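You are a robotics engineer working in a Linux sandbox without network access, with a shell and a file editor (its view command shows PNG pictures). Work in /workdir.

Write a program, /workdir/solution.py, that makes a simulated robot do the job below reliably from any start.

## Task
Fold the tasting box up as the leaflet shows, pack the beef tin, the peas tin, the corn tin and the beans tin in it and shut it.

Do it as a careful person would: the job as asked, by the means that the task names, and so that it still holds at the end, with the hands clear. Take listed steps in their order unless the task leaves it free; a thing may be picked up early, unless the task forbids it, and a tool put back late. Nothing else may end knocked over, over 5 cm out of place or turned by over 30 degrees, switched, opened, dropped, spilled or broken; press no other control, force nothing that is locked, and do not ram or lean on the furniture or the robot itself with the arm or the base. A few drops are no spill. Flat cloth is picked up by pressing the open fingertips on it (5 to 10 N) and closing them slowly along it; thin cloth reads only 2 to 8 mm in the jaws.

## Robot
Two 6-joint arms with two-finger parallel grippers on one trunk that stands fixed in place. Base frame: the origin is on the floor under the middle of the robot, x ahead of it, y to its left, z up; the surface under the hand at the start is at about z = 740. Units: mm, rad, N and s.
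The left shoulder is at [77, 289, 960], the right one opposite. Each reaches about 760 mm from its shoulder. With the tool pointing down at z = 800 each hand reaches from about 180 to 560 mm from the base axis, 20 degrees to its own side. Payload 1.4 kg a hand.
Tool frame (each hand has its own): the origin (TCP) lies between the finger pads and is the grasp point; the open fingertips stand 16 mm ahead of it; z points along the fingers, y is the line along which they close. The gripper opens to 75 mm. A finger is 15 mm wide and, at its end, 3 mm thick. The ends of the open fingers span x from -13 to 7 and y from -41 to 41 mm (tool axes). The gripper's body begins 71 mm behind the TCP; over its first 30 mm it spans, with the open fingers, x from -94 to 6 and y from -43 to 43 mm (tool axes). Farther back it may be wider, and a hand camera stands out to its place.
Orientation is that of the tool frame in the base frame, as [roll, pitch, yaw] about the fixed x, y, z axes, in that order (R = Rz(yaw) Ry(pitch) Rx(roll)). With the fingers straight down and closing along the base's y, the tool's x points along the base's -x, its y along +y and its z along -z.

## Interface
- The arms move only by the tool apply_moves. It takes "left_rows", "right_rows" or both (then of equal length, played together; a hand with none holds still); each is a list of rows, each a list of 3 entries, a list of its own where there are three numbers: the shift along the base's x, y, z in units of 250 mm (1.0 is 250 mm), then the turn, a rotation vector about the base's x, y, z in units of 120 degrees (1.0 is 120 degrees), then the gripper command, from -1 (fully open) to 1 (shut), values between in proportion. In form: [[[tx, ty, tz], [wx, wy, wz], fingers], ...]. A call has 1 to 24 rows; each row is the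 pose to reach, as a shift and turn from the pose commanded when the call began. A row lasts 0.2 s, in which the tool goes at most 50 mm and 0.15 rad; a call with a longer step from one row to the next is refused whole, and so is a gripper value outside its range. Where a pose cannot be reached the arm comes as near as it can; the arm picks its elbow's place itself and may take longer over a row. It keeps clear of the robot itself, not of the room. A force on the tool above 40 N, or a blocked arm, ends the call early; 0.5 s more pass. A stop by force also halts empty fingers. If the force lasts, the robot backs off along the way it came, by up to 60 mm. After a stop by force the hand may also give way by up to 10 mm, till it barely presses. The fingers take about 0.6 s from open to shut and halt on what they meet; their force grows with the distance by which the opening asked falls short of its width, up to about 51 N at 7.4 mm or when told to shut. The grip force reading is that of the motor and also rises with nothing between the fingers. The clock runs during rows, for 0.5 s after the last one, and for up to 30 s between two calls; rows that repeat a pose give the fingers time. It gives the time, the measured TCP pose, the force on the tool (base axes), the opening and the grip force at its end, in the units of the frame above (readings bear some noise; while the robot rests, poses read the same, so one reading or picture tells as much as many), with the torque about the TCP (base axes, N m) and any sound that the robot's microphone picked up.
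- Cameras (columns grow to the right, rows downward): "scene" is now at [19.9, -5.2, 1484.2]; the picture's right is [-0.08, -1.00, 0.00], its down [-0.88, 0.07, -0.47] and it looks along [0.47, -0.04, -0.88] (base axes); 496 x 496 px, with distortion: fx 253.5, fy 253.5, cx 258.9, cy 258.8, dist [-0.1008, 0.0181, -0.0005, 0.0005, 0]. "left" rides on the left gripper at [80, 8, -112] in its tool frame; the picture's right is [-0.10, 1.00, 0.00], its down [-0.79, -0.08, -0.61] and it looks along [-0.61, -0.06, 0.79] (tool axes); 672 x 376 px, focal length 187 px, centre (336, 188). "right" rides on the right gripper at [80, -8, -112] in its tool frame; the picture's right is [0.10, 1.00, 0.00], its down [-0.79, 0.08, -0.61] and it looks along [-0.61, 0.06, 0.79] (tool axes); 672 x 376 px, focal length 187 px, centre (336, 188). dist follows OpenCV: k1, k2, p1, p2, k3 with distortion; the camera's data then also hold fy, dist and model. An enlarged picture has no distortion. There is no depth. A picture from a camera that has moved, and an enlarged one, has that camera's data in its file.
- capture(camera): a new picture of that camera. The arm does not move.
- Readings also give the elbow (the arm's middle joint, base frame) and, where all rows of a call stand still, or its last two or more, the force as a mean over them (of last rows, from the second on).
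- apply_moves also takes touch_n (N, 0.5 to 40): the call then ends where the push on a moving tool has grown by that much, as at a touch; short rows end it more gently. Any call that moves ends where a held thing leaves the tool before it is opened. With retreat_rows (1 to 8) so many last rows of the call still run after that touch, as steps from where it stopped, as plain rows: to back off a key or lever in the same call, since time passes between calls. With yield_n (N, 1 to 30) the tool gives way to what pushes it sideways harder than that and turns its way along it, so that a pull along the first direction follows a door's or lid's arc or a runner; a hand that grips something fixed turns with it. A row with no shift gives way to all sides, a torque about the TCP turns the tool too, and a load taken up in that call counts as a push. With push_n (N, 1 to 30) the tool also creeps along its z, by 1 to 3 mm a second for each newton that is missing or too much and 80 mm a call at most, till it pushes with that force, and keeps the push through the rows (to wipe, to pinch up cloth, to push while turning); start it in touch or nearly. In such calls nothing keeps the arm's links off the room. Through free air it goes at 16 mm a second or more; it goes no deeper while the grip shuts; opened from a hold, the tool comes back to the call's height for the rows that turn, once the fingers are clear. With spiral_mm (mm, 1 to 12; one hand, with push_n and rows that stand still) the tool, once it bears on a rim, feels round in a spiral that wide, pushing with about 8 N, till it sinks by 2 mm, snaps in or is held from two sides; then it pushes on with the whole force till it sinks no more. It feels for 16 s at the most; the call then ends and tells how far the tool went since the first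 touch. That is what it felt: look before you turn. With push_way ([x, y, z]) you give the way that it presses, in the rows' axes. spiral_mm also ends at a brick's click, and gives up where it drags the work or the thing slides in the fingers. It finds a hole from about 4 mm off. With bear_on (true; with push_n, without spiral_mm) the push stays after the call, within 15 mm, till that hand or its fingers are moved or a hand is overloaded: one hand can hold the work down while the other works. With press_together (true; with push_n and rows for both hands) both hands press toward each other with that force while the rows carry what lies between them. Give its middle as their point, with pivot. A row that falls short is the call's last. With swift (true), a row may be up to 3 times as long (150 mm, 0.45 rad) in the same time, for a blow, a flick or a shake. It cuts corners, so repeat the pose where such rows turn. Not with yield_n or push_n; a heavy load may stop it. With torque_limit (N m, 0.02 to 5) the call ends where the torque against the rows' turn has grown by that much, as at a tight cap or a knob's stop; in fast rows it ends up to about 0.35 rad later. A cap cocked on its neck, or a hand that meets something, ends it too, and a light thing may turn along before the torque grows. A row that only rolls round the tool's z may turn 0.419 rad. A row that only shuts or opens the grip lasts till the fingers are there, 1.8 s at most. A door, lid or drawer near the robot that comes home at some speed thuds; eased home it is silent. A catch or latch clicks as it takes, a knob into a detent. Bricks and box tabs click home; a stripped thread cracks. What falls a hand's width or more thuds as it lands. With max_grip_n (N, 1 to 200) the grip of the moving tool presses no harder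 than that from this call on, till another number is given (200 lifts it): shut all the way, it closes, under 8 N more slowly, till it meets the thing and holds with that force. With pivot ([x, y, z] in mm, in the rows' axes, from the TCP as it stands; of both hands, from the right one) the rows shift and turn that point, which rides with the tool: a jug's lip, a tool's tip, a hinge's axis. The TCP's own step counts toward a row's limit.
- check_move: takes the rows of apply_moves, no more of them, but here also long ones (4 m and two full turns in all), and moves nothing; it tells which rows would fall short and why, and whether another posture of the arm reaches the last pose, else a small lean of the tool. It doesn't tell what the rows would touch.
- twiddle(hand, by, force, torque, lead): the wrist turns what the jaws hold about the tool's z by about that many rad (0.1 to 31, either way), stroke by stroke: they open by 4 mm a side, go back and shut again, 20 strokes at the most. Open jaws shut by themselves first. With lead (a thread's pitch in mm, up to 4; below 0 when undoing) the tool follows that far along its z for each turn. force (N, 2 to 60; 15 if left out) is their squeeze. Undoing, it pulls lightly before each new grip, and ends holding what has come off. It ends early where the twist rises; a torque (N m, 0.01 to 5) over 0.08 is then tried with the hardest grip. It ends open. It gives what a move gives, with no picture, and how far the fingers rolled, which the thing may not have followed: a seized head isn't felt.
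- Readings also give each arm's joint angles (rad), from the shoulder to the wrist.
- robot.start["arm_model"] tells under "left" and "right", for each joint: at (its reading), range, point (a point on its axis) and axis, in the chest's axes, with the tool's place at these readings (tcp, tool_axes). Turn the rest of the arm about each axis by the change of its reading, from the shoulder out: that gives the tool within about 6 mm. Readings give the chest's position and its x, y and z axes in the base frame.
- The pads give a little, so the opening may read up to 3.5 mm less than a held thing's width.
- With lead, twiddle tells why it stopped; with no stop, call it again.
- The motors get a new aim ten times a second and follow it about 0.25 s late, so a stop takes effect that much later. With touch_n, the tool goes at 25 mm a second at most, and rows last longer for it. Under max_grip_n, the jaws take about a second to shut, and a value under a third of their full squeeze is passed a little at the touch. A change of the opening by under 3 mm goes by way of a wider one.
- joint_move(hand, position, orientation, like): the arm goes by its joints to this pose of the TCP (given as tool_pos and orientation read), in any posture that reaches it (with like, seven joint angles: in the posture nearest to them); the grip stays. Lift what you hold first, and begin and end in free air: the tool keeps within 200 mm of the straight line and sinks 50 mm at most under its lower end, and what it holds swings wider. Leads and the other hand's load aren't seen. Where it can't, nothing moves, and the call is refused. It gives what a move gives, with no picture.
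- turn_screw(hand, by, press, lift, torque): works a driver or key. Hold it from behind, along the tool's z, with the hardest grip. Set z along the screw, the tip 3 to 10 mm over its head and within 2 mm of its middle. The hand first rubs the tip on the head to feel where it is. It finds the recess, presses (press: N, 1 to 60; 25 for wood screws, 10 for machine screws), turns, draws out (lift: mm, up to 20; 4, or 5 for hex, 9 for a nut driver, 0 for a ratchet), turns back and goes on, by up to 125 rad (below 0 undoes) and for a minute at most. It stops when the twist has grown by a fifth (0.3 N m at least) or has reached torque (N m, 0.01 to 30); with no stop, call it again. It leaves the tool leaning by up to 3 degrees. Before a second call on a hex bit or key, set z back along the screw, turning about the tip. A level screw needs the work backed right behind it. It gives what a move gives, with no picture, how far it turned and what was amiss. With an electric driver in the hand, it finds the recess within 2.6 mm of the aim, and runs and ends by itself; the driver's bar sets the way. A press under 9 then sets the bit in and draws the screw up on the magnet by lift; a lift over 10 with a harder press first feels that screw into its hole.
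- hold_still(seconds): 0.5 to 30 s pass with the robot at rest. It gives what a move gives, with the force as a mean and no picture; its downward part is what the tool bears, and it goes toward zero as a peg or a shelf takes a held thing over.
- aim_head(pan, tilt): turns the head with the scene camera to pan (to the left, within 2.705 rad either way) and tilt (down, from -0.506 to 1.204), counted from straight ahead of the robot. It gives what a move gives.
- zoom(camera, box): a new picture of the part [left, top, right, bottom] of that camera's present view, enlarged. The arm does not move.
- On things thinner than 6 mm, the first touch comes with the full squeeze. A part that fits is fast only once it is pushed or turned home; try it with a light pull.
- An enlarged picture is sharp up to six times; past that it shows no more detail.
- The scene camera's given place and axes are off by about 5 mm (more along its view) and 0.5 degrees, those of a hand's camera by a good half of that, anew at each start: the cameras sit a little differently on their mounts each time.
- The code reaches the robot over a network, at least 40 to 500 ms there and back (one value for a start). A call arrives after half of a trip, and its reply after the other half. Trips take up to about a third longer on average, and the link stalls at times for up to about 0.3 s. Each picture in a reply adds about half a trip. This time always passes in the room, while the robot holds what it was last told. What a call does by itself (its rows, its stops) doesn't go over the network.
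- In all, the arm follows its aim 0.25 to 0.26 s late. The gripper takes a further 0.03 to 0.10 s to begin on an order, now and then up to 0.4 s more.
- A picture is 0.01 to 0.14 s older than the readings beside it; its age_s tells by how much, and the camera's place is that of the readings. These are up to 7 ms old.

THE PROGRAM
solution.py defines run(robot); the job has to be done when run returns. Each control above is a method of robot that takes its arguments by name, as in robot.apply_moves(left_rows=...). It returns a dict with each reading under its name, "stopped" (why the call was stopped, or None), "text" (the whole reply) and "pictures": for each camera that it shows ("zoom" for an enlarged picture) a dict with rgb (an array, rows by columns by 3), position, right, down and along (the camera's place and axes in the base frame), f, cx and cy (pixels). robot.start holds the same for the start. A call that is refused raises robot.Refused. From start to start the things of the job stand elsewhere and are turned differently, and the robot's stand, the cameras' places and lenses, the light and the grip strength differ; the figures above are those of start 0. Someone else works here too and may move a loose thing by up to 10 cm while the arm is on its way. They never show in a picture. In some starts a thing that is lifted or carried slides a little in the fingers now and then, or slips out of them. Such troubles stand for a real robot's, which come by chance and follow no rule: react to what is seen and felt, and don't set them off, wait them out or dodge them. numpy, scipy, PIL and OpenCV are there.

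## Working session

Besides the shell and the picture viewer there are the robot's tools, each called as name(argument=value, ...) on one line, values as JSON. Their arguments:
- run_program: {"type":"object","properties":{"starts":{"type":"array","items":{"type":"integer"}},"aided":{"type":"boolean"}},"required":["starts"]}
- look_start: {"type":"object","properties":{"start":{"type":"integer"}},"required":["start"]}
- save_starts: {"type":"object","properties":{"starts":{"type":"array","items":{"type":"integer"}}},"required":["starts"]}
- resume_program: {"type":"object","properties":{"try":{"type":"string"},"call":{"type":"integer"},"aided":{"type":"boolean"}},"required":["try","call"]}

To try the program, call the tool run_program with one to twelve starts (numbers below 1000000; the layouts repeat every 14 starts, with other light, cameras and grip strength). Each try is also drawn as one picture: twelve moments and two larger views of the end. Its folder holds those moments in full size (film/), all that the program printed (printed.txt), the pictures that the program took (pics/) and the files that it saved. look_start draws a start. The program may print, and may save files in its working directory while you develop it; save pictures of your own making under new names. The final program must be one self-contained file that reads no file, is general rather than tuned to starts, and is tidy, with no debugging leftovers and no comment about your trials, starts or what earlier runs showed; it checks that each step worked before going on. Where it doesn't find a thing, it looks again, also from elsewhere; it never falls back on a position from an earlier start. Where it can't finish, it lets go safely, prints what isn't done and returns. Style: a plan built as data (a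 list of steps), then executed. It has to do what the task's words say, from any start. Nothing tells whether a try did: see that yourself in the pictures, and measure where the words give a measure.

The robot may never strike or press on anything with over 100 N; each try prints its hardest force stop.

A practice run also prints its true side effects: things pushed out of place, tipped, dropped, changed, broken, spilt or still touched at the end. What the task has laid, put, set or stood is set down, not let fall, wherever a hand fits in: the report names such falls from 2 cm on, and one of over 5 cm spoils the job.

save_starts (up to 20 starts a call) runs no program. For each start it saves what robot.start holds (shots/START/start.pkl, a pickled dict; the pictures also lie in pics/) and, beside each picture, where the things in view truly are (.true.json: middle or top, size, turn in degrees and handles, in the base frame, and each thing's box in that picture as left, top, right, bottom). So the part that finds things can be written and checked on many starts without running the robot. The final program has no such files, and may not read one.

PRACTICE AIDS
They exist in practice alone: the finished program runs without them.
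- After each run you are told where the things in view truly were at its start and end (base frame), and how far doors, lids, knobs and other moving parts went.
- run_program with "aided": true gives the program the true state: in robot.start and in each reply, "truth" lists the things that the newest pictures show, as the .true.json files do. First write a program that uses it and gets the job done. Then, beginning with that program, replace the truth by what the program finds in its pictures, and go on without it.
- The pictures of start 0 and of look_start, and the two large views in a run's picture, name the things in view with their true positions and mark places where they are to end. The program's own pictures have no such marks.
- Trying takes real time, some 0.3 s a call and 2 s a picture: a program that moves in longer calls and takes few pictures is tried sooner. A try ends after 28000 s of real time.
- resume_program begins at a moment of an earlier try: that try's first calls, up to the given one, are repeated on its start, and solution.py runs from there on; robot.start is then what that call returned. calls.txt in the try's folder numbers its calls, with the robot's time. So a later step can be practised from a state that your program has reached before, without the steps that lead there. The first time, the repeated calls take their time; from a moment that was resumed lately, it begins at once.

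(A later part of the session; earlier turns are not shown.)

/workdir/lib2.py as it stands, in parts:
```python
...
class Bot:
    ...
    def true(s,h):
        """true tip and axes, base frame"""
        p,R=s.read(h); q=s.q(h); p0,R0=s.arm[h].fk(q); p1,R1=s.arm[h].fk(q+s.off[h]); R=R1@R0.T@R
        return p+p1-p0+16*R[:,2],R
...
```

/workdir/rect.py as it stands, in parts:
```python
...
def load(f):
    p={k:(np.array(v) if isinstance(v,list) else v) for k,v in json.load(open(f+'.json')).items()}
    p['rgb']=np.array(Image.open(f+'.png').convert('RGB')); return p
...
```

```bash
cd /workdir && cat e21.py e22.py; echo ------; cat outl.py; echo -----; cat an5.py mkcal.py; echo ----; cat model.py; echo ---; cat chk.py; cat last.sh mk.sh
```

```text
def run(robot):
    b=Bot(robot); b.n=389; b.look(); b.only=["BW","LID","LF"]; h="right"; g="left"; b.show("start",h); b.op[g]=0; b.op[h]=0
    def P(bw,t,tf,op,r=12,lean=20):
        v,w=lidpt(bw,0,134); return way(h,(30,v+r*cs(bw+tf),w+r*sn(bw+tf)),tilted(t,lean),(1,0,0),op)
    for bw,t in((38,66),(34,73)): b.go(h,shift(P(bw,t,90+t-bw,0),[-3,0,0]),step=12,rest=1); b.show("t%d"%t,h)
    b.go(h,b.here(h,op=70),rest=3); b.show("open",h); b.go(h,back(b.here(h),40)); b.go(h,b.here(h,(0,20,50))); b.look(); b.show("rest",h)
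    b.go(g,b.here(g,(20,0,70))); b.resync(g); b.park([g]); b.look()
    lower_lid(b); b.only=["BW","LID","LF"]
    w=lambda z,v=90:way(g,(0,v,z),tilted(5,20),(1,0,0))
    b.look(); d=settle(b,g,w(10,86)); press_on(b,g,shift(w(10,86),d),15,0); b.look()
    d=np.zeros(3)
    for th,ph,n in((156,72,1),(157,88,2),(158,104,4),(164,104,2),(168,100,2)): d=servo(b,h,Q(th,ph,r=24,u=6),d,n,tag="%d/%d"%(th,ph),gain=(0,1.6,.8))
    b.snap("in",(0,0,60),half=40); b.snap("r",cam="right")
def run(robot):
    b=Bot(robot); b.n=450; b.look(); b.only=["BW","LID","LF","WT"]; h="right"; g="left"; b.show("start",h); b.op[g]=0; b.op[h]=40
    S=lambda tag,hs=h:(b.call("capture",camera="scene"),b.show(tag,hs))
    b.go(h,b.here(h),rest=2); b.go(g,[b.here(g,(0,12,20)),b.here(g,(60,25,90))]); b.resync(g); b.park([g]); S("alone")
    F=lambda t,w,v=-26:way(h,(10,v,w),tilted(t,22),(1,0,0),40,(0,1,0))
    for t,w,v in((10,63,-26),(0,63,-26),(-10,62,-25),(-20,60,-22),(-22,54,-20),(-22,50,-20),(-22,47,-20),(-22,44,-20)):
        r=b.go(h,F(t,w,v),step=4,rest=1); S("t%d %s"%(t,r.get("heard")))
        if b.truth["lid"]["now"]>91.5: break
    b.snap("shut",(0,0,40),half=40)
    for k in range(1): r=b.call("hold_still",seconds=3); S("wait %s"%r.get("heard"))
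    for dw in(4,4,4,6,10,20): r=b.go(h,b.here(h,(0,0,dw)),step=3,rest=1); S("up %s"%r.get("heard"))
    b.snap("end",(0,0,40),half=40)
------
HALF=[(0,-171.5),(30,-171.5),(32,-174.5),(62,-174.5),(64,-171.5),(80,-171.5),(83,-122),(87,-122),(87,-100),(89,-100),(89,-129.5),(121,-129.5),(131.5,-110),(131.5,-71),(133.5,-71),(133.5,71),(131.5,71),(131.5,104.5),(121,124),(89,124),(89,126),(97,130),(105,139),(113,152),(120,167),(120,236),(82,250),(82,257),(76,257),(65,296),(0,296)]
OUT=np.array(HALF+[(-u,v) for u,v in HALF[-2:0:-1]],float)
def samples(poly,step=4,minlen=12):
    P=[];N=[]
    for a,b in zip(poly,np.roll(poly,-1,0)):
        L=np.linalg.norm(b-a)
        if L<minlen or abs(abs(a[0])-88)<1.5 and abs(abs(b[0])-88)<1.5: continue
        d=(b-a)/L
        for t in np.linspace(2.5,L-2.5,max(2,int(L/step))): P.append(a+d*t); N.append([d[1],-d[0]])
    return np.array(P),np.array(N)
def brown(rgb):
    f=cv2.GaussianBlur(rgb.astype(np.float32),(0,0),0.6); return np.log((f[...,0]+8)/(f[...,2]+8)), f.mean(2)
def edges(p,X,Xn,reach):
    ch,lum=brown(p['rgb']); uv=proj(p,X); n=proj(p,Xn)-uv
    t=np.arange(-reach-3,reach+3.01,0.5); n/=np.linalg.norm(n,axis=1)[:,None]
    S=(uv[:,None]+n[:,None]*t[None,:,None]-0.5).astype(np.float32)
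    f=cv2.GaussianBlur(p['rgb'].astype(np.float32),(0,0),0.6)
    g=cv2.remap(f[...,2],S[...,0],S[...,1],cv2.INTER_LINEAR,borderValue=0); c=cv2.remap(ch,S[...,0],S[...,1],cv2.INTER_LINEAR,borderValue=0); l=cv2.remap(lum,S[...,0],S[...,1],cv2.INTER_LINEAR,borderValue=0)
    d=(g[:,7:-5]-g[:,5:-7]); ok=(c[:,:-12]-c[:,12:]>0.2)&(l[:,:-12]>45)&(l[:,12:]>60); d=d*ok
    k=d.argmax(1); good=(d.max(1)>5)&((X-p['position'])@p['along']>20)
    return uv+n*t[6:-6][k][:,None],n,good
def fitcam(p,O,B):
    from scipy.optimize import least_squares
    P,N=samples(OUT); X=O+np.c_[P,np.full(len(P),3.0)]@B.T; X[:,2]-=3*(((p['position']-X)*(np.c_[N,0*N[:,0]]@B.T)).sum(1)>0); Tn=np.c_[-N[:,1],N[:,0],np.zeros(len(P))]@B.T; Xn=X+np.c_[N,np.zeros(len(P))]@B.T
    def cam(x):
        D=Ro.from_rotvec(x[3:]/100).as_matrix(); q=dict(p); q['position']=p['position']+x[:3]
        for k in('right','down','along'): q[k]=D@p[k]
        return q
    x=np.zeros(6)
    for reach in (25,15,8,4,3):
        q=cam(x); tg=proj(q,X+Tn)-proj(q,X); n=np.c_[tg[:,1],-tg[:,0]]; n/=np.linalg.norm(n,axis=1)[:,None]; n*=np.sign(((proj(q,Xn)-proj(q,X))*n).sum(1))[:,None]
        m,_,g=edges(q,X,Xn,reach)
        f=lambda x:np.r_[((proj(cam(x),X[g])-m[g])*n[g]).sum(1),x*0.03]
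        s=least_squares(f,x,loss='cauchy',f_scale=max(0.5,reach/6)); x=s.x
    return x,cam(x),g.sum(),np.median(np.abs(s.fun)),m[g]
-----
import sys,glob
exec(open('lib.py').read().replace('open("log.txt","w")','sys.stdout'))
from scipy.optimize import least_squares
np.set_printoptions(precision=2)
def grav(arm,q):
    p,R,P,A=arm.chain(q); g=np.array([0,0,-9.81e-3])
    ms=[(1.0,(P[1]+P[2])/2,1),(0.5,P[2],1),(1.0,(P[2]+P[3])/2,2),(0.4,P[4],3),(0.4,P[5],4),(0.8,p+R@[-30,0,-100],5)]
    t=np.zeros(6)
    for m,c,k in ms:
        for j in range(k+1): t[j]+=A[j]@np.cross(c-P[j],m*g)
    return t
for run in ('016_start10','016_start5'):
    out,model=pickle.load(open(f'cal_{run}.pkl','rb'))
    for h in HANDS:
        arm=Arm(model[h]); E=[e for e in out if e['h']==h]
        Js=[];Y=[];G=[];Rs=[];Q=[]
        for e in E:
            r=e['r']; q=np.array(r[h+'_joint angles'])[JOINTS]; R=Ro.from_euler('xyz',r[h+'_orientation']).as_matrix(); tip=r[h+'_tool_pos']+R@[0,0,16]
            D=Ro.from_rotvec(e['x'][3:]/100).as_matrix(); true=e['q']['position']+D@(tip-e['p']['position'])
            Y.append(np.r_[true-tip,e['x'][3:]/100]); Js.append(arm.jac(q,tip)); G.append(grav(arm,q)); Rs.append(R); Q.append(q)
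        Y=np.array(Y);G=np.array(G); w=np.array([1,1,1,150,150,150])
        if run=='016_start10' and h=='left': print('G',G.min(0),G.max(0))
        for name in ('off','off+cam','off+cam+flex','off+cam+flex+back','off+cam+flex+back+base'):
            M=[]
            for J,g,R in zip(Js,G,Rs):
                c=[J*0.03]
                if 'cam' in name: c.append(np.block([[R*3,np.zeros((3,3))],[np.zeros((3,3)),R*0.01]]))
                if 'flex' in name: c.append(J*g*0.01)
                if 'back' in name: c.append(J*np.tanh(g/0.05)*0.01)
                if 'base' in name: c.append(np.block([[np.eye(3)*2,np.zeros((3,3))],[np.zeros((3,3)),np.eye(3)*0.005]]))
                M.append(np.hstack(c)*w[:,None])
            M=np.vstack(M); y=(Y*w).ravel()
            x=np.linalg.solve(M.T@M+0.5*np.eye(M.shape[1]),M.T@y); res=(y-M@x).reshape(-1,6)/w
            print(run,h,name,'rms pos',res[:,:3].std(0),'rot',np.degrees(res[:,3:].std(0)))
            if name=='off+cam+flex+back': print('   off',np.degrees(x[:6]*.03),'cam',x[6:9]*3,np.degrees(x[9:12]*.01),'flex',np.degrees(x[12:18]*.01),'back',np.degrees(x[18:24]*.01))
exec(open('an5.py').read().split("for run in")[0])
res={}
for run in ('016_start10','016_start5'):
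    out,model=pickle.load(open(f'cal_{run}.pkl','rb')); res[run]={'model':{h:{k:np.array(v).tolist() for k,v in model[h].items()} for h in HANDS}}
    for h in HANDS:
        arm=Arm(model[h]); E=[e for e in out if e['h']==h]; M=[];y=[]; w=np.array([1,1,1,150,150,150])
        for e in E:
            r=e['r']; q=np.array(r[h+'_joint angles'])[JOINTS]; R=Ro.from_euler('xyz',r[h+'_orientation']).as_matrix(); tip=r[h+'_tool_pos']+R@[0,0,16]
            D=Ro.from_rotvec(e['x'][3:]/100).as_matrix(); true=e['q']['position']+D@(tip-e['p']['position'])
            y.append(np.r_[true-tip,e['x'][3:]/100]*w); J=arm.jac(q,tip)
            M.append(np.hstack([J*0.02,np.block([[R*2.5,np.zeros((3,3))],[np.zeros((3,3)),R*0.005]])])*w[:,None])
        M=np.vstack(M); y=np.concatenate(y); x=np.linalg.solve(M.T@M+2*np.eye(12),M.T@y)
        res[run][h]=np.round(x[:6]*0.02,5).tolist(); print(run,h,np.degrees(x[:6]*.02),x[6:9]*2.5,np.degrees(x[9:]*.005))
open('cal10.py','w').write('CAL='+repr(res['016_start10'])+'\n')
----
def mirror(half): return half+[(-u,v) for u,v in half[::-1]]
PANELS={ # name: parent, point on crease, direction away from the crease, outline
 "floor":(None,(0,0),(0,1),mirror([(86.5,-74),(86.5,74)])),
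 "front wall":("floor",(0,-74),(0,-1),mirror([(87,-121),(87,-74)])),
 "wall top":("front wall",(0,-121),(0,-1),mirror([(83,-127.6),(83,-121)])),
 "inner wall":("wall top",(0,-127.6),(0,-1),mirror([(30,-171.5),(32,-174.5),(62,-174.5),(64,-171.5),(80,-171.5),(83,-127.6)])),
 "back wall":("floor",(0,74),(0,1),mirror([(86,74),(86,121)])),
 "lid":("back wall",(0,121),(0,1),mirror([(82,121),(82,257)])),
 "tuck flap":("lid",(0,257),(0,1),mirror([(76,257),(65,296)])),
}
for h_,s_ in (("right",1),("left",-1)):
    for n_,par_,pt_,d_,o_ in (("side","floor",(86.5,0),(1,0),[(86.5,-71),(133.5,-71),(133.5,71),(86.5,71)]),
        ("front ear",h_+" side",(110,-70.7),(0,-1),[(89,-129.5),(121,-129.5),(131.5,-110),(131.5,-70.7),(89,-70.7)]),
        ("back ear",h_+" side",(110,70.7),(0,1),[(89,70.7),(131.5,70.7),(131.5,104.5),(121,124),(89,124)]),
        ("lid wing","lid",(82,190),(1,0),[(82,126),(89,126),(97,130),(105,139),(113,152),(120,167),(120,236),(82,250)])):
        PANELS[h_+" "+n_]=(par_,(s_*pt_[0],pt_[1]),(s_*d_[0],d_[1]),[(s_*u,v) for u,v in o_][::s_])
def folded(ang):
    """name -> (R,t): flat (u,v,w) -> box frame"""
    T={"floor":(np.eye(3),np.zeros(3))}
    for n,(par,pt,d,_) in PANELS.items():
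        if par is None: continue
        R=spin(np.array([d[1],-d[0],0.]),np.radians(ang.get(n,0))); c=np.array([*pt,1.5]); R0,t0=T[par]
        T[n]=(R0@R,R0@(c-R@c)+t0)
    return T
---
import sys
exec(open('cal10.py').read()); exec(open('lib2.py').read().replace('open("log.txt","w")','sys.stdout')); exec(open('model.py').read())
from PIL import ImageDraw
ARM={h:Arm(CAL['model'][h]) for h in HANDS}
def hand(op):
    P={}
    zs=np.r_[np.arange(16,-30,-2.),np.arange(-30,-72,-4.)]
    for sg in(1,-1):
        L=[]
        for z in zs:
            x0=np.interp(-z,[-16,-8,65],[-6,-13,-94]); t=np.interp(-z,[-16,13,26,71],[3,6,12,19])
            for x in np.linspace(x0,7,max(3,int((7-x0)/4))): L+=[(x,sg*op/2,z),(x,sg*(op/2+t),z)]
        P['f%+d'%sg]=np.array(L)
    g=lambda a,b,n:np.linspace(a,b,n)
    P['body']=np.array([(x,y,z) for x in g(-94,6,14) for y in g(-45,45,13) for z in(-71,-86,-101)]+[(-44+32*np.cos(a),32*np.sin(a),z) for a in g(0,6,12) for z in g(-101,-200,8)])
    P['cam']=np.array([(x,y,z) for x in g(65,102,4) for y in g(-22,22,4) for z in g(-105,-148,4)]+[(x,0,-145) for x in g(-10,65,8)])
    return P
def dist(X,name,T):
    R,t=T[name]; L=(X-t)@R; poly=np.array(PANELS[name][3],np.float32); a=poly; b=np.roll(poly,-1,0); d=b-a
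    s=np.clip(((L[:,None,:2]-a)*d).sum(2)/(d*d).sum(1),0,1); e=np.linalg.norm(L[:,None,:2]-a-s[...,None]*d,axis=2).min(1)
    y=L[:,None,1]; x=L[:,None,0]; ins=(((a[:,1]>y)!=(b[:,1]>y))&(x<a[:,0]+(y-a[:,1])*d[:,0]/np.where(d[:,1]==0,1e-9,d[:,1]))).sum(1)%2==1
    return np.hypot(np.where(ins,0,e),np.maximum(np.abs(L[:,2]-1.5)-1.5,0))
AB=lambda n:''.join(w[0] for w in n.split()).upper() if n not in("lid","floor") else n.upper()
FULL={AB(n):n for n in PANELS}
def A(**k): return {FULL[a]:v for a,v in k.items()}
def ikq(h,w,O=(410,0),yaw=0):
    B=rot([0,0,1],yaw-90); R=B@w[1]; p=np.array([*O,740.])+B@w[0]-16*R[:,2]
    best=None
    for q6 in(0,1.5,-1.5):
        q,e=ARM[h].ik(p,R,[.6,.7,1.6,.6,1.57,q6],n=60)
        if best is None or e<best[1]-.1: best=q,e
        if e<.1: break
    q,e=best; m=np.degrees(np.minimum(q-ARM[h].range[:,0],ARM[h].range[:,1]-q)); return q,e,m
def check(h,w,ang,tag='',lim=7,**k):
    T=folded(ang); o=''
    for part,P in hand(w[2]).items():
        X=w[0]+(P-[0,0,16])@w[1].T
        if X[:,2].min()<(lim+10 if part[0]!='f' else 0): o+=' %s-table %.0f'%(part,X[:,2].min())
        for n in PANELS:
            d=dist(X,n,T)
            if d.min()<lim:
                up=16-P[d<d.min()+.3,2]; o+=' %s-%s %.0f@%.0f'%(part,AB(n),d.min(),up.min())+('-%.0f'%up.max() if up.max()>up.min()+2 else '')
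    q,e,m=ikq(h,w,**k); print(tag,np.round(w[0]).astype(int),'IK%s j%d:%.0f'%(' FAIL%.0f'%e if e>.5 else '',m.argmin()+1,m.min()),o)
def draw(items,out='pics/m.png',S=1.6,size=480,c=(0,0,50)):
    """items: list of (ang,[ways],view) view: 'u','v','w' or vector"""
    ims=[]
    for ang,ws,view in items:
        V={'u':np.array([[0,1,0],[0,0,-1]]),'v':np.array([[1,0,0],[0,0,-1]]),'w':np.array([[1,0,0],[0,-1,0]]),'i':np.array([[.8,.6,0],[.3,-.4,-.87]])}[view]
        im=Image.new('RGB',(size,size),'white'); d=ImageDraw.Draw(im); f=lambda X:(np.array(X)-c)@V.T*S+size/2
        for w in ws:
            for part,P in hand(w[2]).items():
                for u,v in f(w[0]+(P-[0,0,16])@w[1].T): d.point((u,v),fill={'b':'gray','c':'green'}.get(part[0],'blue'))
                if part[0]=='f': d.polygon([tuple(x) for x in cv2.convexHull(f(w[0]+(P-[0,0,16])@w[1].T).astype(np.float32))[:,0]],outline='blue')
        T=folded(ang)
        for n,(_,_,_,o) in PANELS.items():
            X=np.c_[o,np.full(len(o),1.5)]@T[n][0].T+T[n][1]; d.polygon([tuple(x) for x in f(X)],outline='brown')
        ims.append(np.array(im))
    Image.fromarray(np.hstack(ims)).save(out)
def D(a): return np.array([-np.sin(np.radians(a)),np.cos(np.radians(a)),0])
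#!/bin/bash
# last.sh [cols size] : log of the newest run + montage of its snaps
cd /workdir; d=$(ls -d runs/* | sort -V | tail -1); echo $d; cat $d/log.txt 2>/dev/null
ls $d/s[0-9]*.png >/dev/null 2>&1 && python3 mont.py ${1:-3} ${2:-0} $d/s[0-9]*.png
exit 0
#!/bin/bash
cd /workdir; cat cal10.py lib2.py "$@" > solution.py; python3 -m py_compile solution.py
```

View /workdir/start0/pics/000_scene.png

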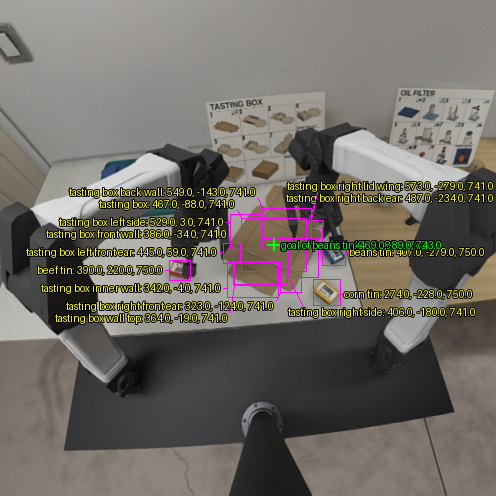

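View /workdir/pics/leaf.png

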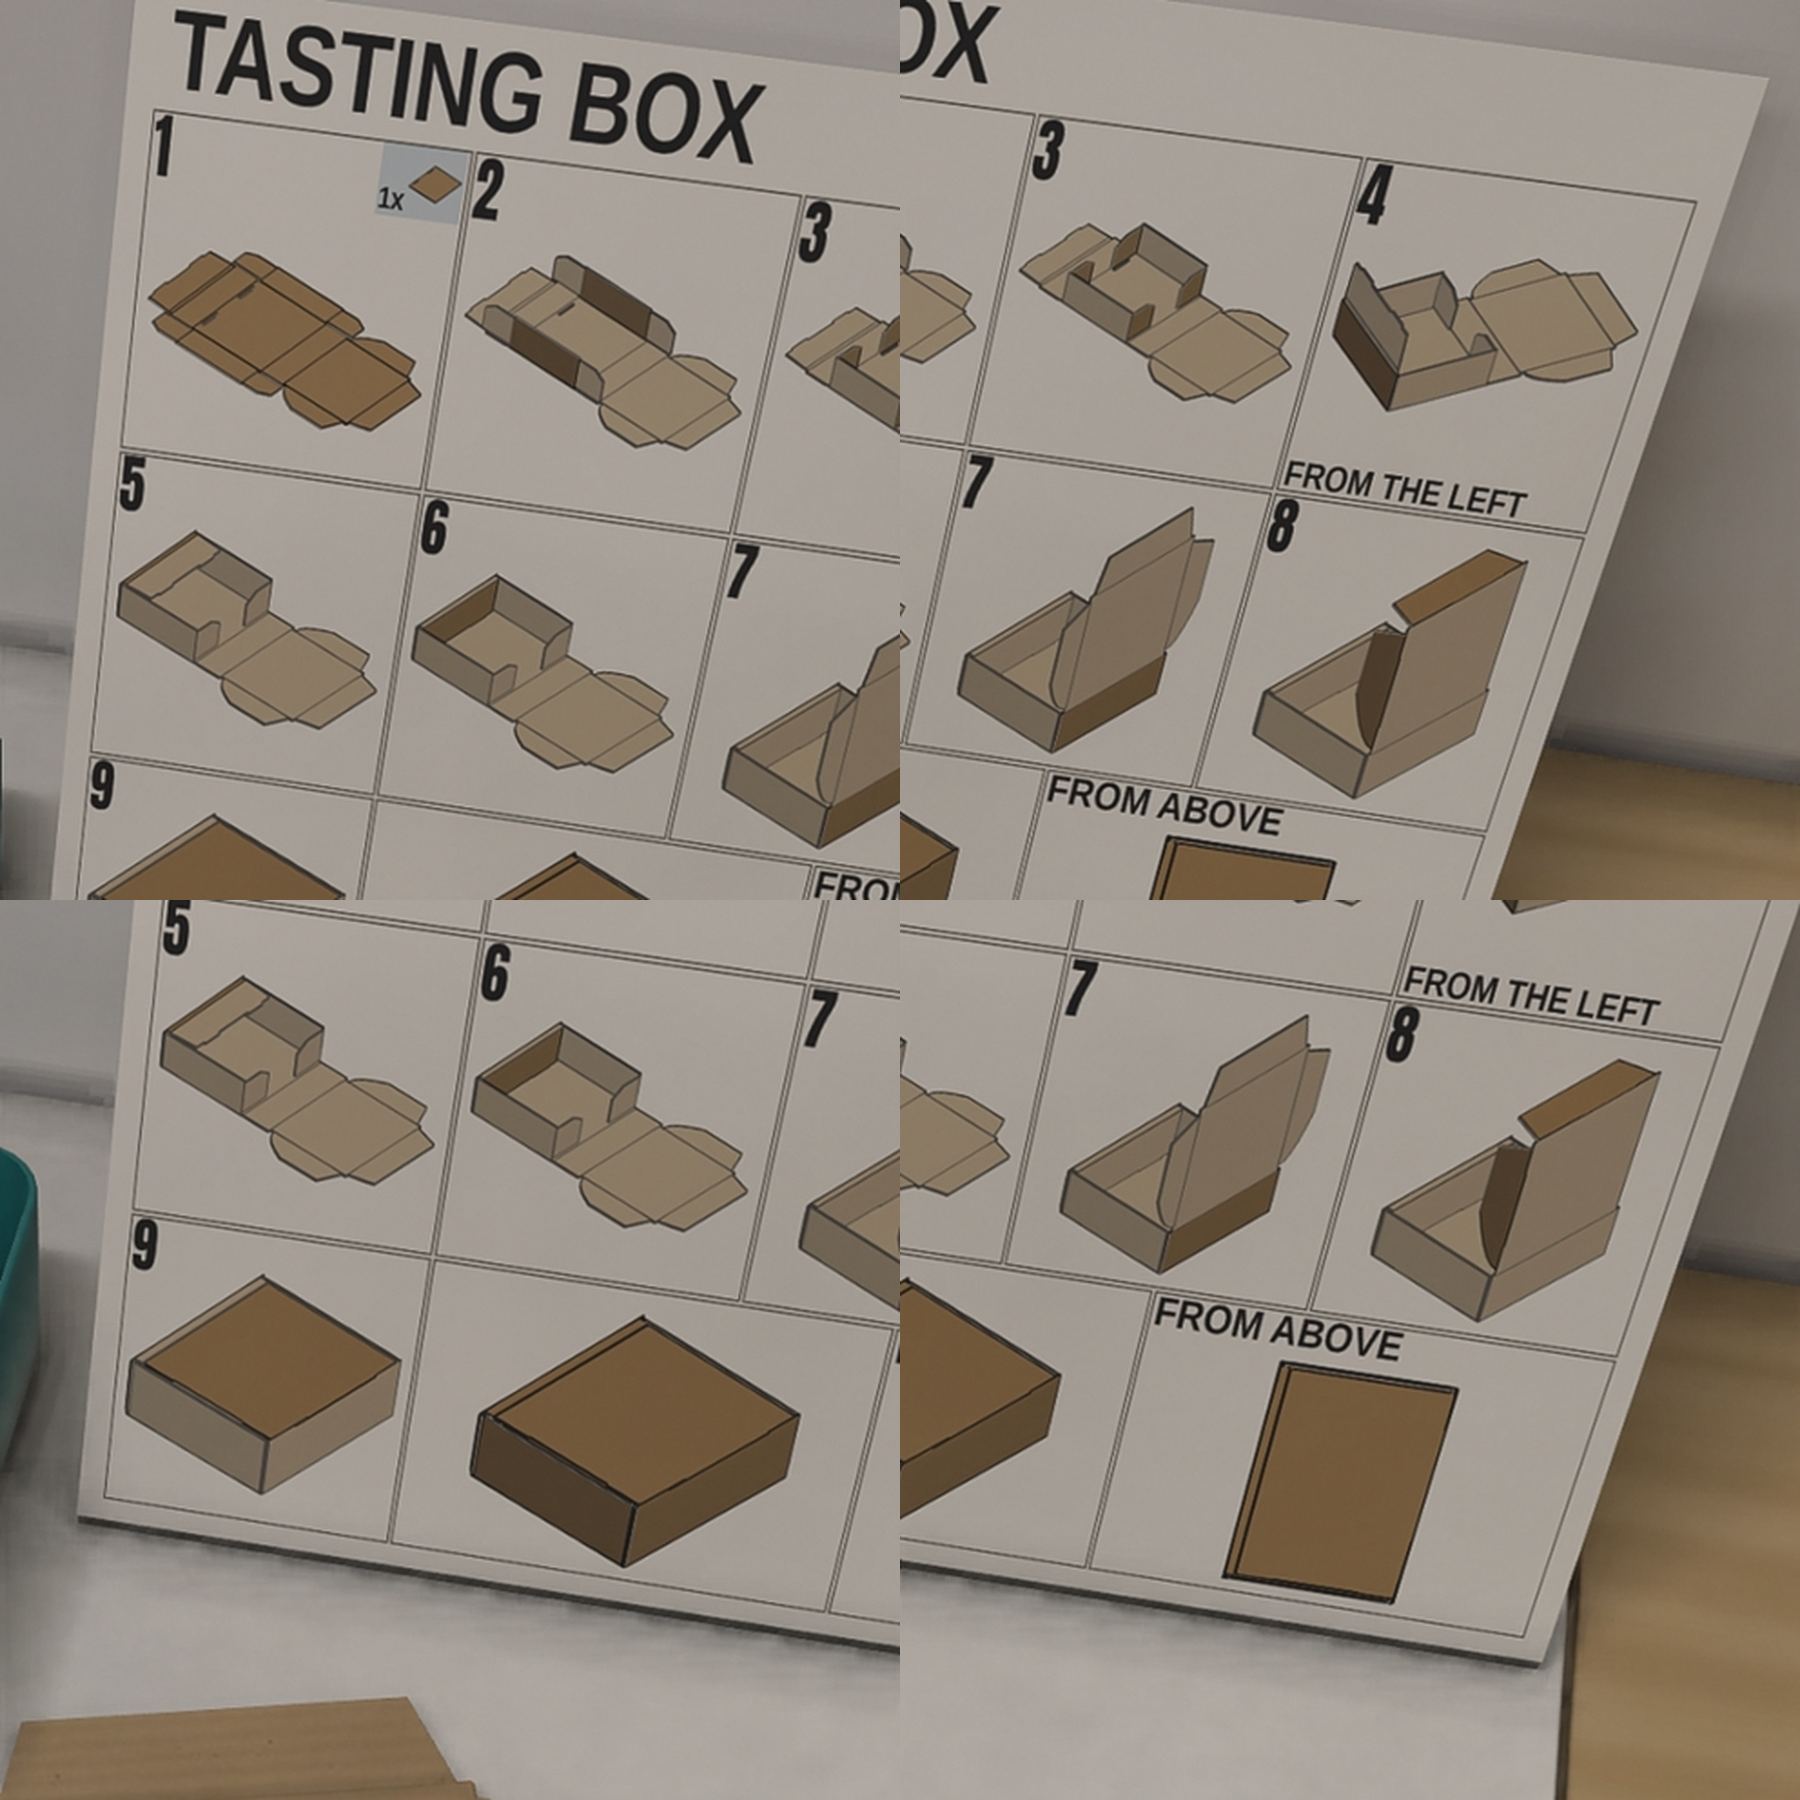

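```bash
cd /workdir && cat top.py; cat an4.py; ls shots/0 shots/0/pics; python3 - <<'E'
import json,glob,pickle,numpy as np
for s in range(14):
    T={}
    for f in glob.glob(f'shots/{s}/pics/*.true.json'):
        for t in json.load(open(f))['things']: T[t['name']]=t
    b=T['tasting box']; o='%2d box %s %4.0f |'%(s,np.round(b['centre']).astype(int),b['yaw']+90)
    for n,sy in(('beef',289),('peas',289),('corn',-289),('beans',-289)):
        t=T.get(n+' tin')
        o+=' %s %s y%4.0f r%3.0f'%(n,np.round(t['centre']).astype(int),t['yaw'],np.hypot(t['centre'][0]-77,t['centre'][1]-sy)) if t else ' %s ?'%n
    r=pickle.load(open(f'shots/{s}/start.pkl','rb')); print(o, r['head pan, tilt'])
    if s==0: print([n for n in T if 'tasting box ' not in n]); print(r.keys())
E
ls -la --time-style=full-iso runs | tail -22 | awk '{print $7,$9}' | cut -c1-8,19-
```

```text
exec(open('chk.py').read())
import json
ims=[]
for s in range(14):
    st=pickle.load(open(f'shots/{s}/start.pkl','rb')); p=st['pictures']['scene']
    X,Y=np.meshgrid(np.arange(900,100,-2.5),np.arange(550,-550,-2.5),indexing='ij')
    uv=proj(p,np.stack([X,Y,np.full_like(X,740)],-1)).astype(np.float32)
    im=cv2.remap(p['rgb'],uv[...,0],uv[...,1],cv2.INTER_CUBIC); im=(255*(im/255.)**.7).astype(np.uint8)
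    f=lambda x,y:(int((550-y)/2.5),int((900-x)/2.5))
    cv2.rectangle(im,f(400-175,133),f(400+296,-133),(255,0,0),1); cv2.putText(im,str(s),(5,20),0,.7,(255,255,0),2)
    ims.append(im)
ims+=[ims[0]*0]*2
Image.fromarray(np.vstack([np.hstack(ims[i:i+4]) for i in range(0,16,4)])).save('pics/m.png')
import sys,glob
exec(open('lib.py').read().replace('open("log.txt","w")','sys.stdout')); exec(open('outl.py').read())
from scipy.optimize import least_squares
for run in ('016_start10','016_start5'):
    d=pickle.load(open(f'runs/{run}/rec.pkl','rb')); out=[]
    for i,e in enumerate(d['rec']):
        h,k=e['tag'].split(); p=e['pic']; r=e['r']; b=e['truth']['tasting box']; O=np.array(b['centre'][:2]+[740.]); B=rot([0,0,1],b['yaw'])
        if k!='air': continue
        x,q,n,res,m=fitcam(p,O,B)
        R=Ro.from_euler('xyz',r[h+'_orientation']).as_matrix(); tip=r[h+'_tool_pos']+R@[0,0,16]; D=Ro.from_rotvec(x[3:]/100).as_matrix()
        true=q['position']+D@(tip-p['position'])
        print(i,h,'tip err',true-tip,'rot(base)',np.degrees(x[3:]/100),'rot(tool)',R.T@np.degrees(x[3:]/100),n,'%.2f'%res,'q',np.array(r[h+'_joint angles'])[JOINTS])
        out.append(dict(h=h,x=x,n=n,res=res,r=r,p={k:v for k,v in p.items() if k!='rgb'},q={k:v for k,v in q.items() if k!='rgb'},O=O,B=B,cmd=e['cmd'][h]))
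    pickle.dump((out,d['model']),open(f'cal_{run}.pkl','wb'))
shots/0:
pics
start.pkl

shots/0/pics:
000_left.json
000_left.png
000_left.true.json
000_right.json
000_right.png
000_right.true.json
000_scene.json
000_scene.png
000_scene.true.json
 0 box [467 -88 741]  -34 | beef [390 220 750] y  71 r321 peas [533 219 750] y 160 r461 corn [ 274 -228  750] y-139 r206 beans [ 407 -279  750] y-158 r330 [-0.079, 1.08]
['tasting box', 'beef tin', 'peas tin', 'corn tin', 'beans tin']
dict_keys(['stopped', 'text', 'time', 'left_tool_pos', 'left_orientation', 'left_force', 'left_torque', 'left_opening', 'left_gripper_force', 'left_joint angles', 'left_elbow', 'right_tool_pos', 'right_orientation', 'right_force', 'right_torque', 'right_opening', 'right_gripper_force', 'right_joint angles', 'right_elbow', 'chest position', 'chest axes', 'head pan, tilt', 'pictures', 'arm_model'])
 1 box [331 -46 741]    2 | beef [201 180 750] y-178 r165 peas [455 154 750] y 141 r401 corn [ 505 -322  750] y-162 r429 beans [ 352 -255  750] y 107 r277 [-0.182, 1.094]
 2 box [469  47 741]   17 | beef [424 276 750] y-141 r347 peas [556 457 750] y 115 r508 corn [ 488 -162  750] y-126 r430 beans [ 650 -127  750] y -62 r595 [0.208, 1.164]
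 3 box [362  69 741]   -6 | beef [397 423 750] y -14 r347 peas [481 334 750] y -24 r406 corn [ 393 -199  750] y  69 r329 beans [ 522 -176  750] y  -7 r459 [0.169, 1.079]
 4 box [457 -46 741]  -35 | beef [292 147 750] y -72 r258 peas [520 190 750] y  34 r454 corn [ 252 -255  750] y  31 r178 beans [ 458 -276  750] y -97 r381 [-0.159, 1.101]
 5 box [408 -23 741]  -12 | beef [224 186 750] y-104 r179 peas [476 233 750] y 138 r403 corn [ 229 -258  750] y -36 r155 beans [ 447 -228  750] y  74 r375 [-0.072, 1.159]
 6 box [378  -6 741]   26 | beef [325 197 750] y -64 r265 peas [478 287 750] y-142 r401 corn [ 330 -266  750] y 105 r254 beans [ 504 -197  750] y -30 r437 [0.058, 1.087]
 7 box [300  17 741]   16 | beef [255 240 750] y-165 r185 peas [360 355 750] y  27 r291 corn [ 300 -200  750] y -30 r240 beans [ 518 -156  750] y  48 r461 [0.136, 1.129]
 8 box [424  60 741]  -30 | beef [556 295 750] y-176 r479 peas [413 386 750] y-164 r350 corn [ 317 -182  750] y  77 r263 beans [ 485 -217  750] y 159 r414 [0.141, 0.92]
 9 box [453 103 741]   11 | beef [384 313 750] y  84 r308 peas [579 364 750] y  95 r508 corn [ 381 -211  750] y 140 r314 beans [ 677 -217  750] y -61 r604 [0.141, 1.037]
10 box [403  40 741]    4 | beef [214 257 750] y  88 r141 peas [488 292 750] y  14 r411 corn [ 229 -272  750] y -59 r153 beans [ 345 -193  750] y-159 r285 [0.01, 1.14]
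11 box [395  39 741]    8 | beef [345 294 750] y 150 r268 peas [326 390 750] y -31 r269 corn [ 265 -170  750] y-110 r222 beans [ 465 -142  750] y   1 r415 [0.318, 1.185]
12 box [359 -40 741]  -32 | beef [302 225 750] y 123 r234 peas [208 166 750] y -20 r180 corn [ 252 -241  750] y -32 r181 beans [ 357 -262  750] y 116 r281 [0.056, 1.175]
13 box [389 119 741]  -15 | beef [508 312 750] y  40 r432 peas [366 428 750] y-174 r321 corn [ 270 -157  750] y  98 r234 beans [ 354 -122  750] y   0 r323 [0.34, 1.115]
18:41:42 038_start10
18:43:13 039_start10
18:44:57 040_start10
18:55:15 041_start10
18:58:22 042_start10
19:07:48 043_start10
19:19:24 044_start10
19:25:38 045_start10
19:30:50 046_start10
19:34:31 047_start10
19:37:23 048_start10
19:41:23 049_start10
19:44:15 050_start10
19:49:13 051_start10
19:53:15 052_start10
19:56:55 053_start10
20:00:34 054_start10
20:05:11 055_start10
20:09:59 056_start10
20:14:57 057_start10
20:18:49 058_start10
20:20:35 059_start10
```

```bash
cd /workdir && python3 top.py && python3 -c "
import pickle
r=pickle.load(open('shots/3/start.pkl','rb')); print(r['chest position'],r['chest axes']); print({k:(v if k!='rgb' else v.shape) for k,v in r['pictures']['scene'].items()}); print({k:(v if k!='rgb' else v.shape) for k,v in r['pictures']['left'].items()})
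print(r['arm_model']['left'])
for s in range(14):
    r=pickle.load(open(f'shots/{s}/start.pkl','rb')); print(r['chest position'],r['left_tool_pos'],r['right_tool_pos'],r['pictures']['scene']['position'])
"
```

```text
[0.0, 0.0, 960.0] [[1.0, 0.0004, 0.0], [-0.0004, 1.0, 0.0], [0.0, 0.0, 1.0]]
{'position': array([  19.3,   11.1, 1484.3]), 'right': array([ 0.1682, -0.9857,  0.    ]), 'down': array([-0.869 , -0.1483, -0.4721]), 'along': array([ 0.4654,  0.0794, -0.8815]), 'f': 285.3, 'cx': 258.9, 'cy': 258.8, 'fy': 285.2, 'dist': array([-0.1008,  0.0181, -0.0005,  0.0005,  0.    ]), 'model': 'radial', 'age_s': 0.041, 'rgb': (496, 496, 3)}
{'position': array([ 242.1,  238.2, 1112. ]), 'right': array([1.070e-01, 9.942e-01, 7.000e-04]), 'down': array([ 0.7827, -0.0847,  0.6166]), 'along': array([ 0.6131, -0.0654, -0.7873]), 'f': 187.4, 'cx': 336.0, 'cy': 188.0, 'age_s': 0.036, 'rgb': (376, 672, 3)}
{'at': [0.22759, 0.15987, 0.0, 1.57045, 1.40604, 1.57411, 0.21834], 'range': [[-2.58309, 3.01942], [-1.53589, 2.05949], [0.0, 0.0], [0.03491, 3.05433], [-1.53589, 1.53589], [0.03491, 3.10669], [-2.05949, 2.05949]], 'point': [[60.0, 300.0, -40.9], [79.5, 295.5, 0.0], [79.5, 295.5, 0.0], [120.4, 286.0, 260.6], [365.4, 229.2, 281.0], [404.2, 220.2, 207.2], [365.9, 229.2, 171.7]], 'axis': [[0.0, 0.0, -1.0], [0.2257, 0.9742, 0.0], [0.0, 0.0, 0.0], [0.2257, 0.9742, 0.0], [0.2257, 0.9742, 0.0], [0.9742, -0.2257, 0.0053], [-0.0059, -0.002, 1.0]], 'slides': [False, False, False, False, False, False, False], 'tcp': [322.7, 229.9, 40.4], 'tool_axes': [[-0.9999, 0.0093, -0.0059], [0.0093, 1.0, 0.002], [0.0059, 0.002, -1.0]]}
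[-0.1, 0.1, 959.9] [319.3, 105.5, 952.6] [359.0, -160.8, 953.3] [  19.9   -5.2 1484.2]
[-0.0, 0.1, 960.0] [269.6, 44.2, 953.0] [325.3, -224.3, 989.2] [  18.   -11.7 1483.4]
[-0.0, -0.2, 960.0] [381.3, 201.0, 953.9] [282.1, -424.6, 989.3] [  12.7   12.3 1479. ]
[0.0, 0.0, 960.0] [322.6, 230.0, 1000.3] [269.5, -53.8, 952.6] [  19.3   11.1 1484.3]
[-0.0, 0.1, 960.1] [327.1, 70.7, 953.1] [281.9, -179.6, 1005.7] [  17.8  -10.2 1482.8]
[-0.0, 0.1, 960.1] [256.9, 95.1, 1021.0] [310.6, -123.5, 989.5] [  14.1   -4.3 1479.2]
[0.0, -0.1, 960.1] [361.9, 160.3, 953.0] [318.3, -105.0, 975.4] [  19.5    3.8 1483.8]
[0.0, -0.0, 959.9] [360.0, 166.3, 952.7] [326.8, -75.7, 953.3] [  16.     8.4 1481. ]
[0.1, -0.1, 960.1] [291.6, 565.2, 952.9] [321.1, -92.7, 953.2] [  29.8   10.9 1495.7]
[0.2, 0.0, 960.0] [323.4, 227.4, 999.4] [269.4, -51.1, 952.9] [  22.4    9.8 1487.2]
[-0.0, 0.3, 960.0] [294.8, 161.0, 1012.5] [362.3, -157.4, 953.3] [1.5900e+01 7.0000e-01 1.4805e+03]
[-0.0, 0.2, 960.1] [370.1, 254.8, 952.9] [268.1, -58.3, 982.4] [   9.4   18.2 1477.7]
[-0.1, 0.1, 959.9] [315.3, 110.7, 952.9] [278.6, -184.8, 1017.8] [  13.1    3.3 1478.3]
[-0.0, 0.0, 960.1] [333.8, 261.3, 996.9] [270.7, -48.6, 952.9] [  13.9   21.3 1482. ]
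```

View /workdir/pics/m.png

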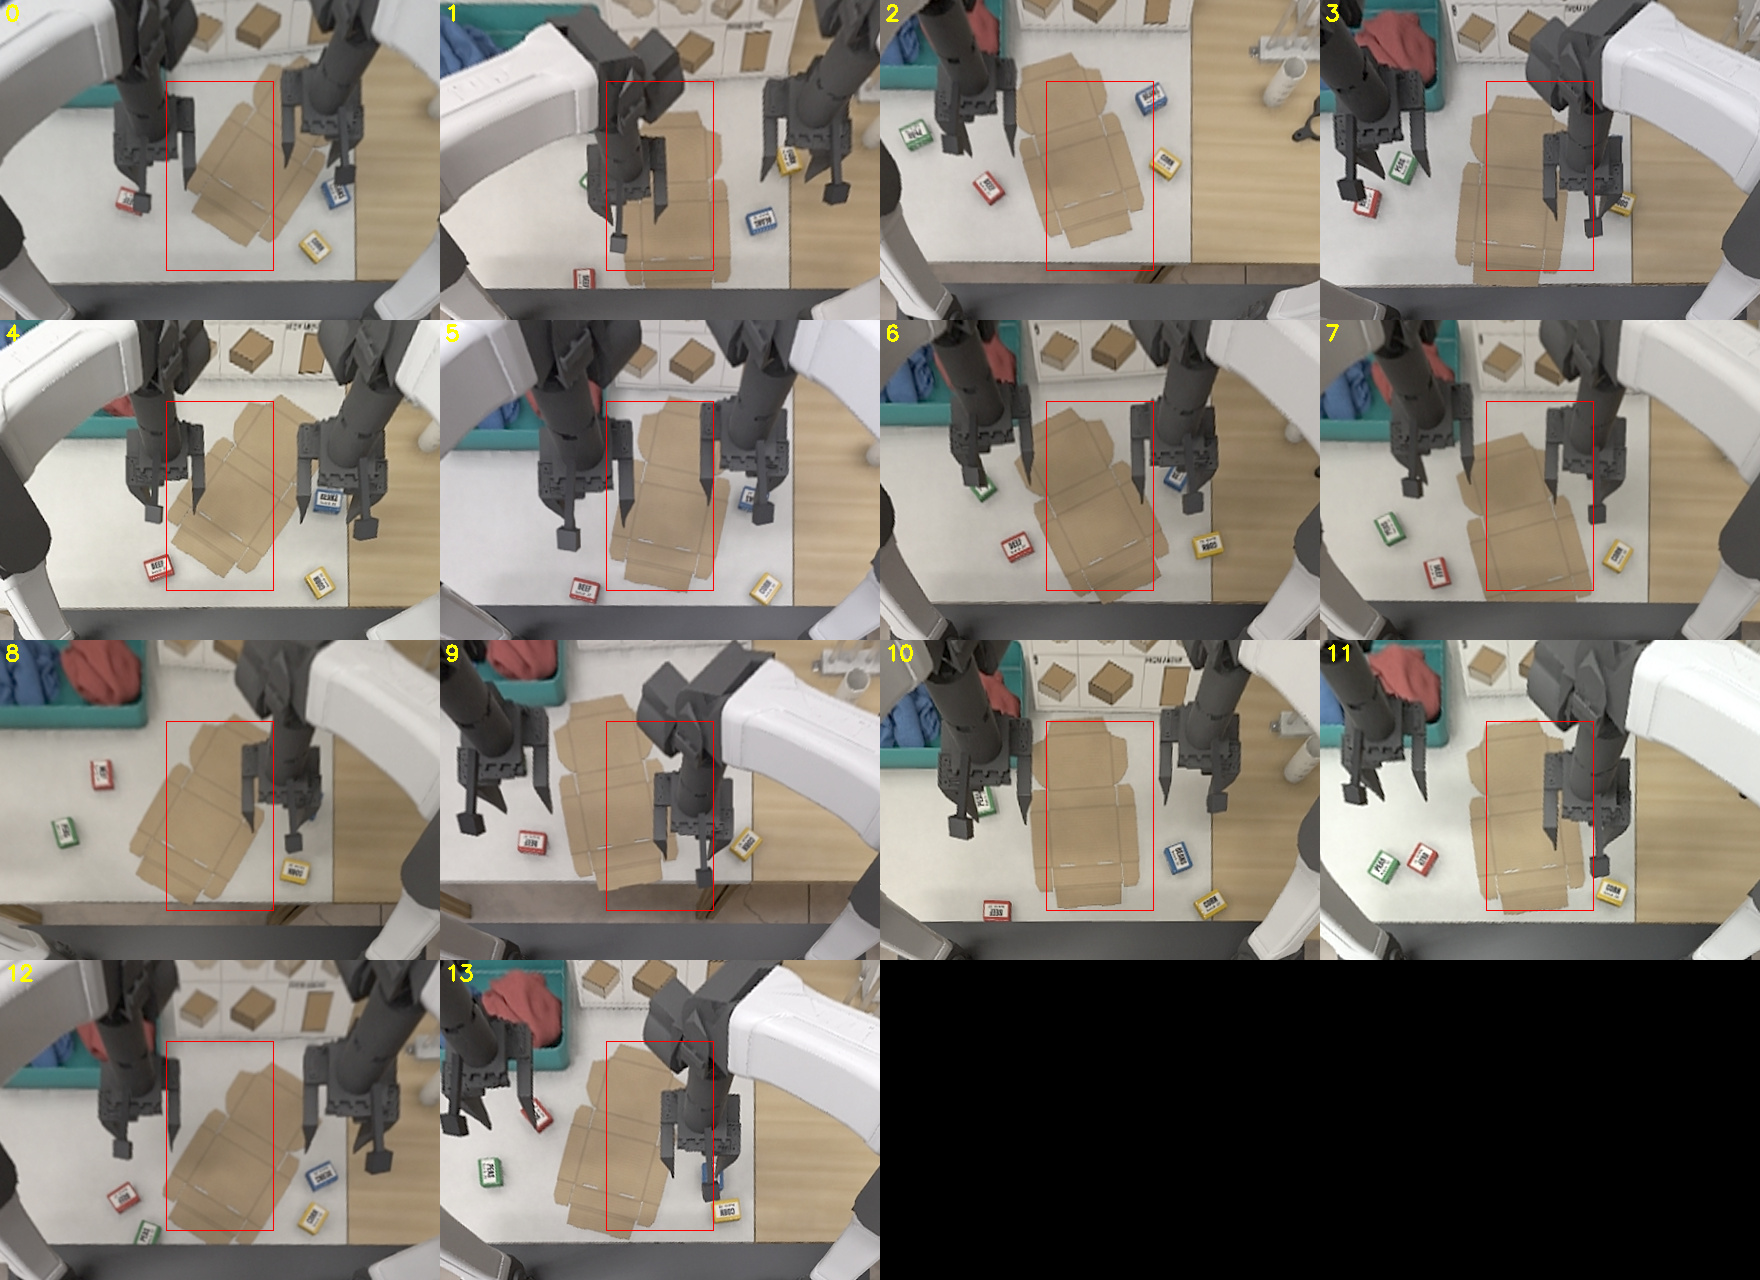

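```bash
cd /workdir
for r in 030 032 035 040 041 046 048 049 055 059; do echo $r $(ls runs/${r}_start10/s[0-9]*.png 2>/dev/null | xargs -n1 basename); done; cat mont.py; ls runs/046_start10 runs/046_start10/pics | head -40; cat runs/046_start10/pics/*zoom*.json | head -c 700
```

```text
030 s134_a.png s135_b.png s141_c.png s142_d.png
032 s134_a.png s135_b.png s141_c.png s142_d.png
035 s141_a.png s142_b.png s149_c.png s150_d.png
040 s171_box.png
041
046
048 s390_twist.png
049 s413_low.png
055 s451_in.png s452_r.png
059 s471_shut.png s486_end.png
import sys
from PIL import Image, ImageDraw
def mont(files,out,cols=2,size=None):
    ims=[Image.open(f).convert('RGB') for f in files]
    if size: ims=[im.resize((size,int(im.height*size/im.width)),Image.LANCZOS) for im in ims]
    w=max(i.width for i in ims); h=max(i.height for i in ims)
    W=Image.new('RGB',(w*cols,h*((len(ims)+cols-1)//cols)))
    for i,(im,f) in enumerate(zip(ims,files)):
        ImageDraw.Draw(im).text((3,3),f.split('/')[-1][:-4],fill=(255,255,0))
        W.paste(im,((i%cols)*w,(i//cols)*h))
    W.save(out)
if __name__=='__main__':
    mont(sys.argv[3:],'pics/m.png',int(sys.argv[1]),int(sys.argv[2]) or None)
runs/046_start10:
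calls.txt
film
film.png
log.txt
pics
printed.txt
solution.py

runs/046_start10/pics:
392_scene.json
392_scene.png
393_scene.json
393_scene.png
420_scene.json
420_scene.png
428_scene.json
428_scene.png
430_scene.json
430_scene.png
432_scene.json
432_scene.png
434_scene.json
434_scene.pngbasename: missing operand
Try 'basename --help' for more information.
basename: missing operand
Try 'basename --help' for more information.
cat: 'runs/046_start10/pics/*zoom*.json': No such file or directory
```

```bash
cd /workdir && python3 mont.py 2 0 runs/040_start10/s171_box.png runs/048_start10/s390_twist.png runs/049_start10/s413_low.png runs/059_start10/s486_end.png; cat runs/059_start10/pics/*zoom*.json | head -c 900; python3 -c "
from PIL import Image; print(Image.open('pics/m.png').size)"
```

```text
{"position": [15.9, 0.7, 1480.5], "right": [0.0098, -1.0, 0.0], "down": [-0.9082, -0.0089, -0.4185], "along": [0.4185, 0.0041, -0.9082], "f": 1778.4, "cx": 253.5, "cy": 221.8, "age_s": 0.038}{"position": [15.9, 0.7, 1480.5], "right": [0.0098, -1.0, 0.0], "down": [-0.9082, -0.0089, -0.4185], "along": [0.4185, 0.0041, -0.9082], "f": 1778.4, "cx": 253.5, "cy": 221.8, "age_s": 0.024}(992, 992)
```

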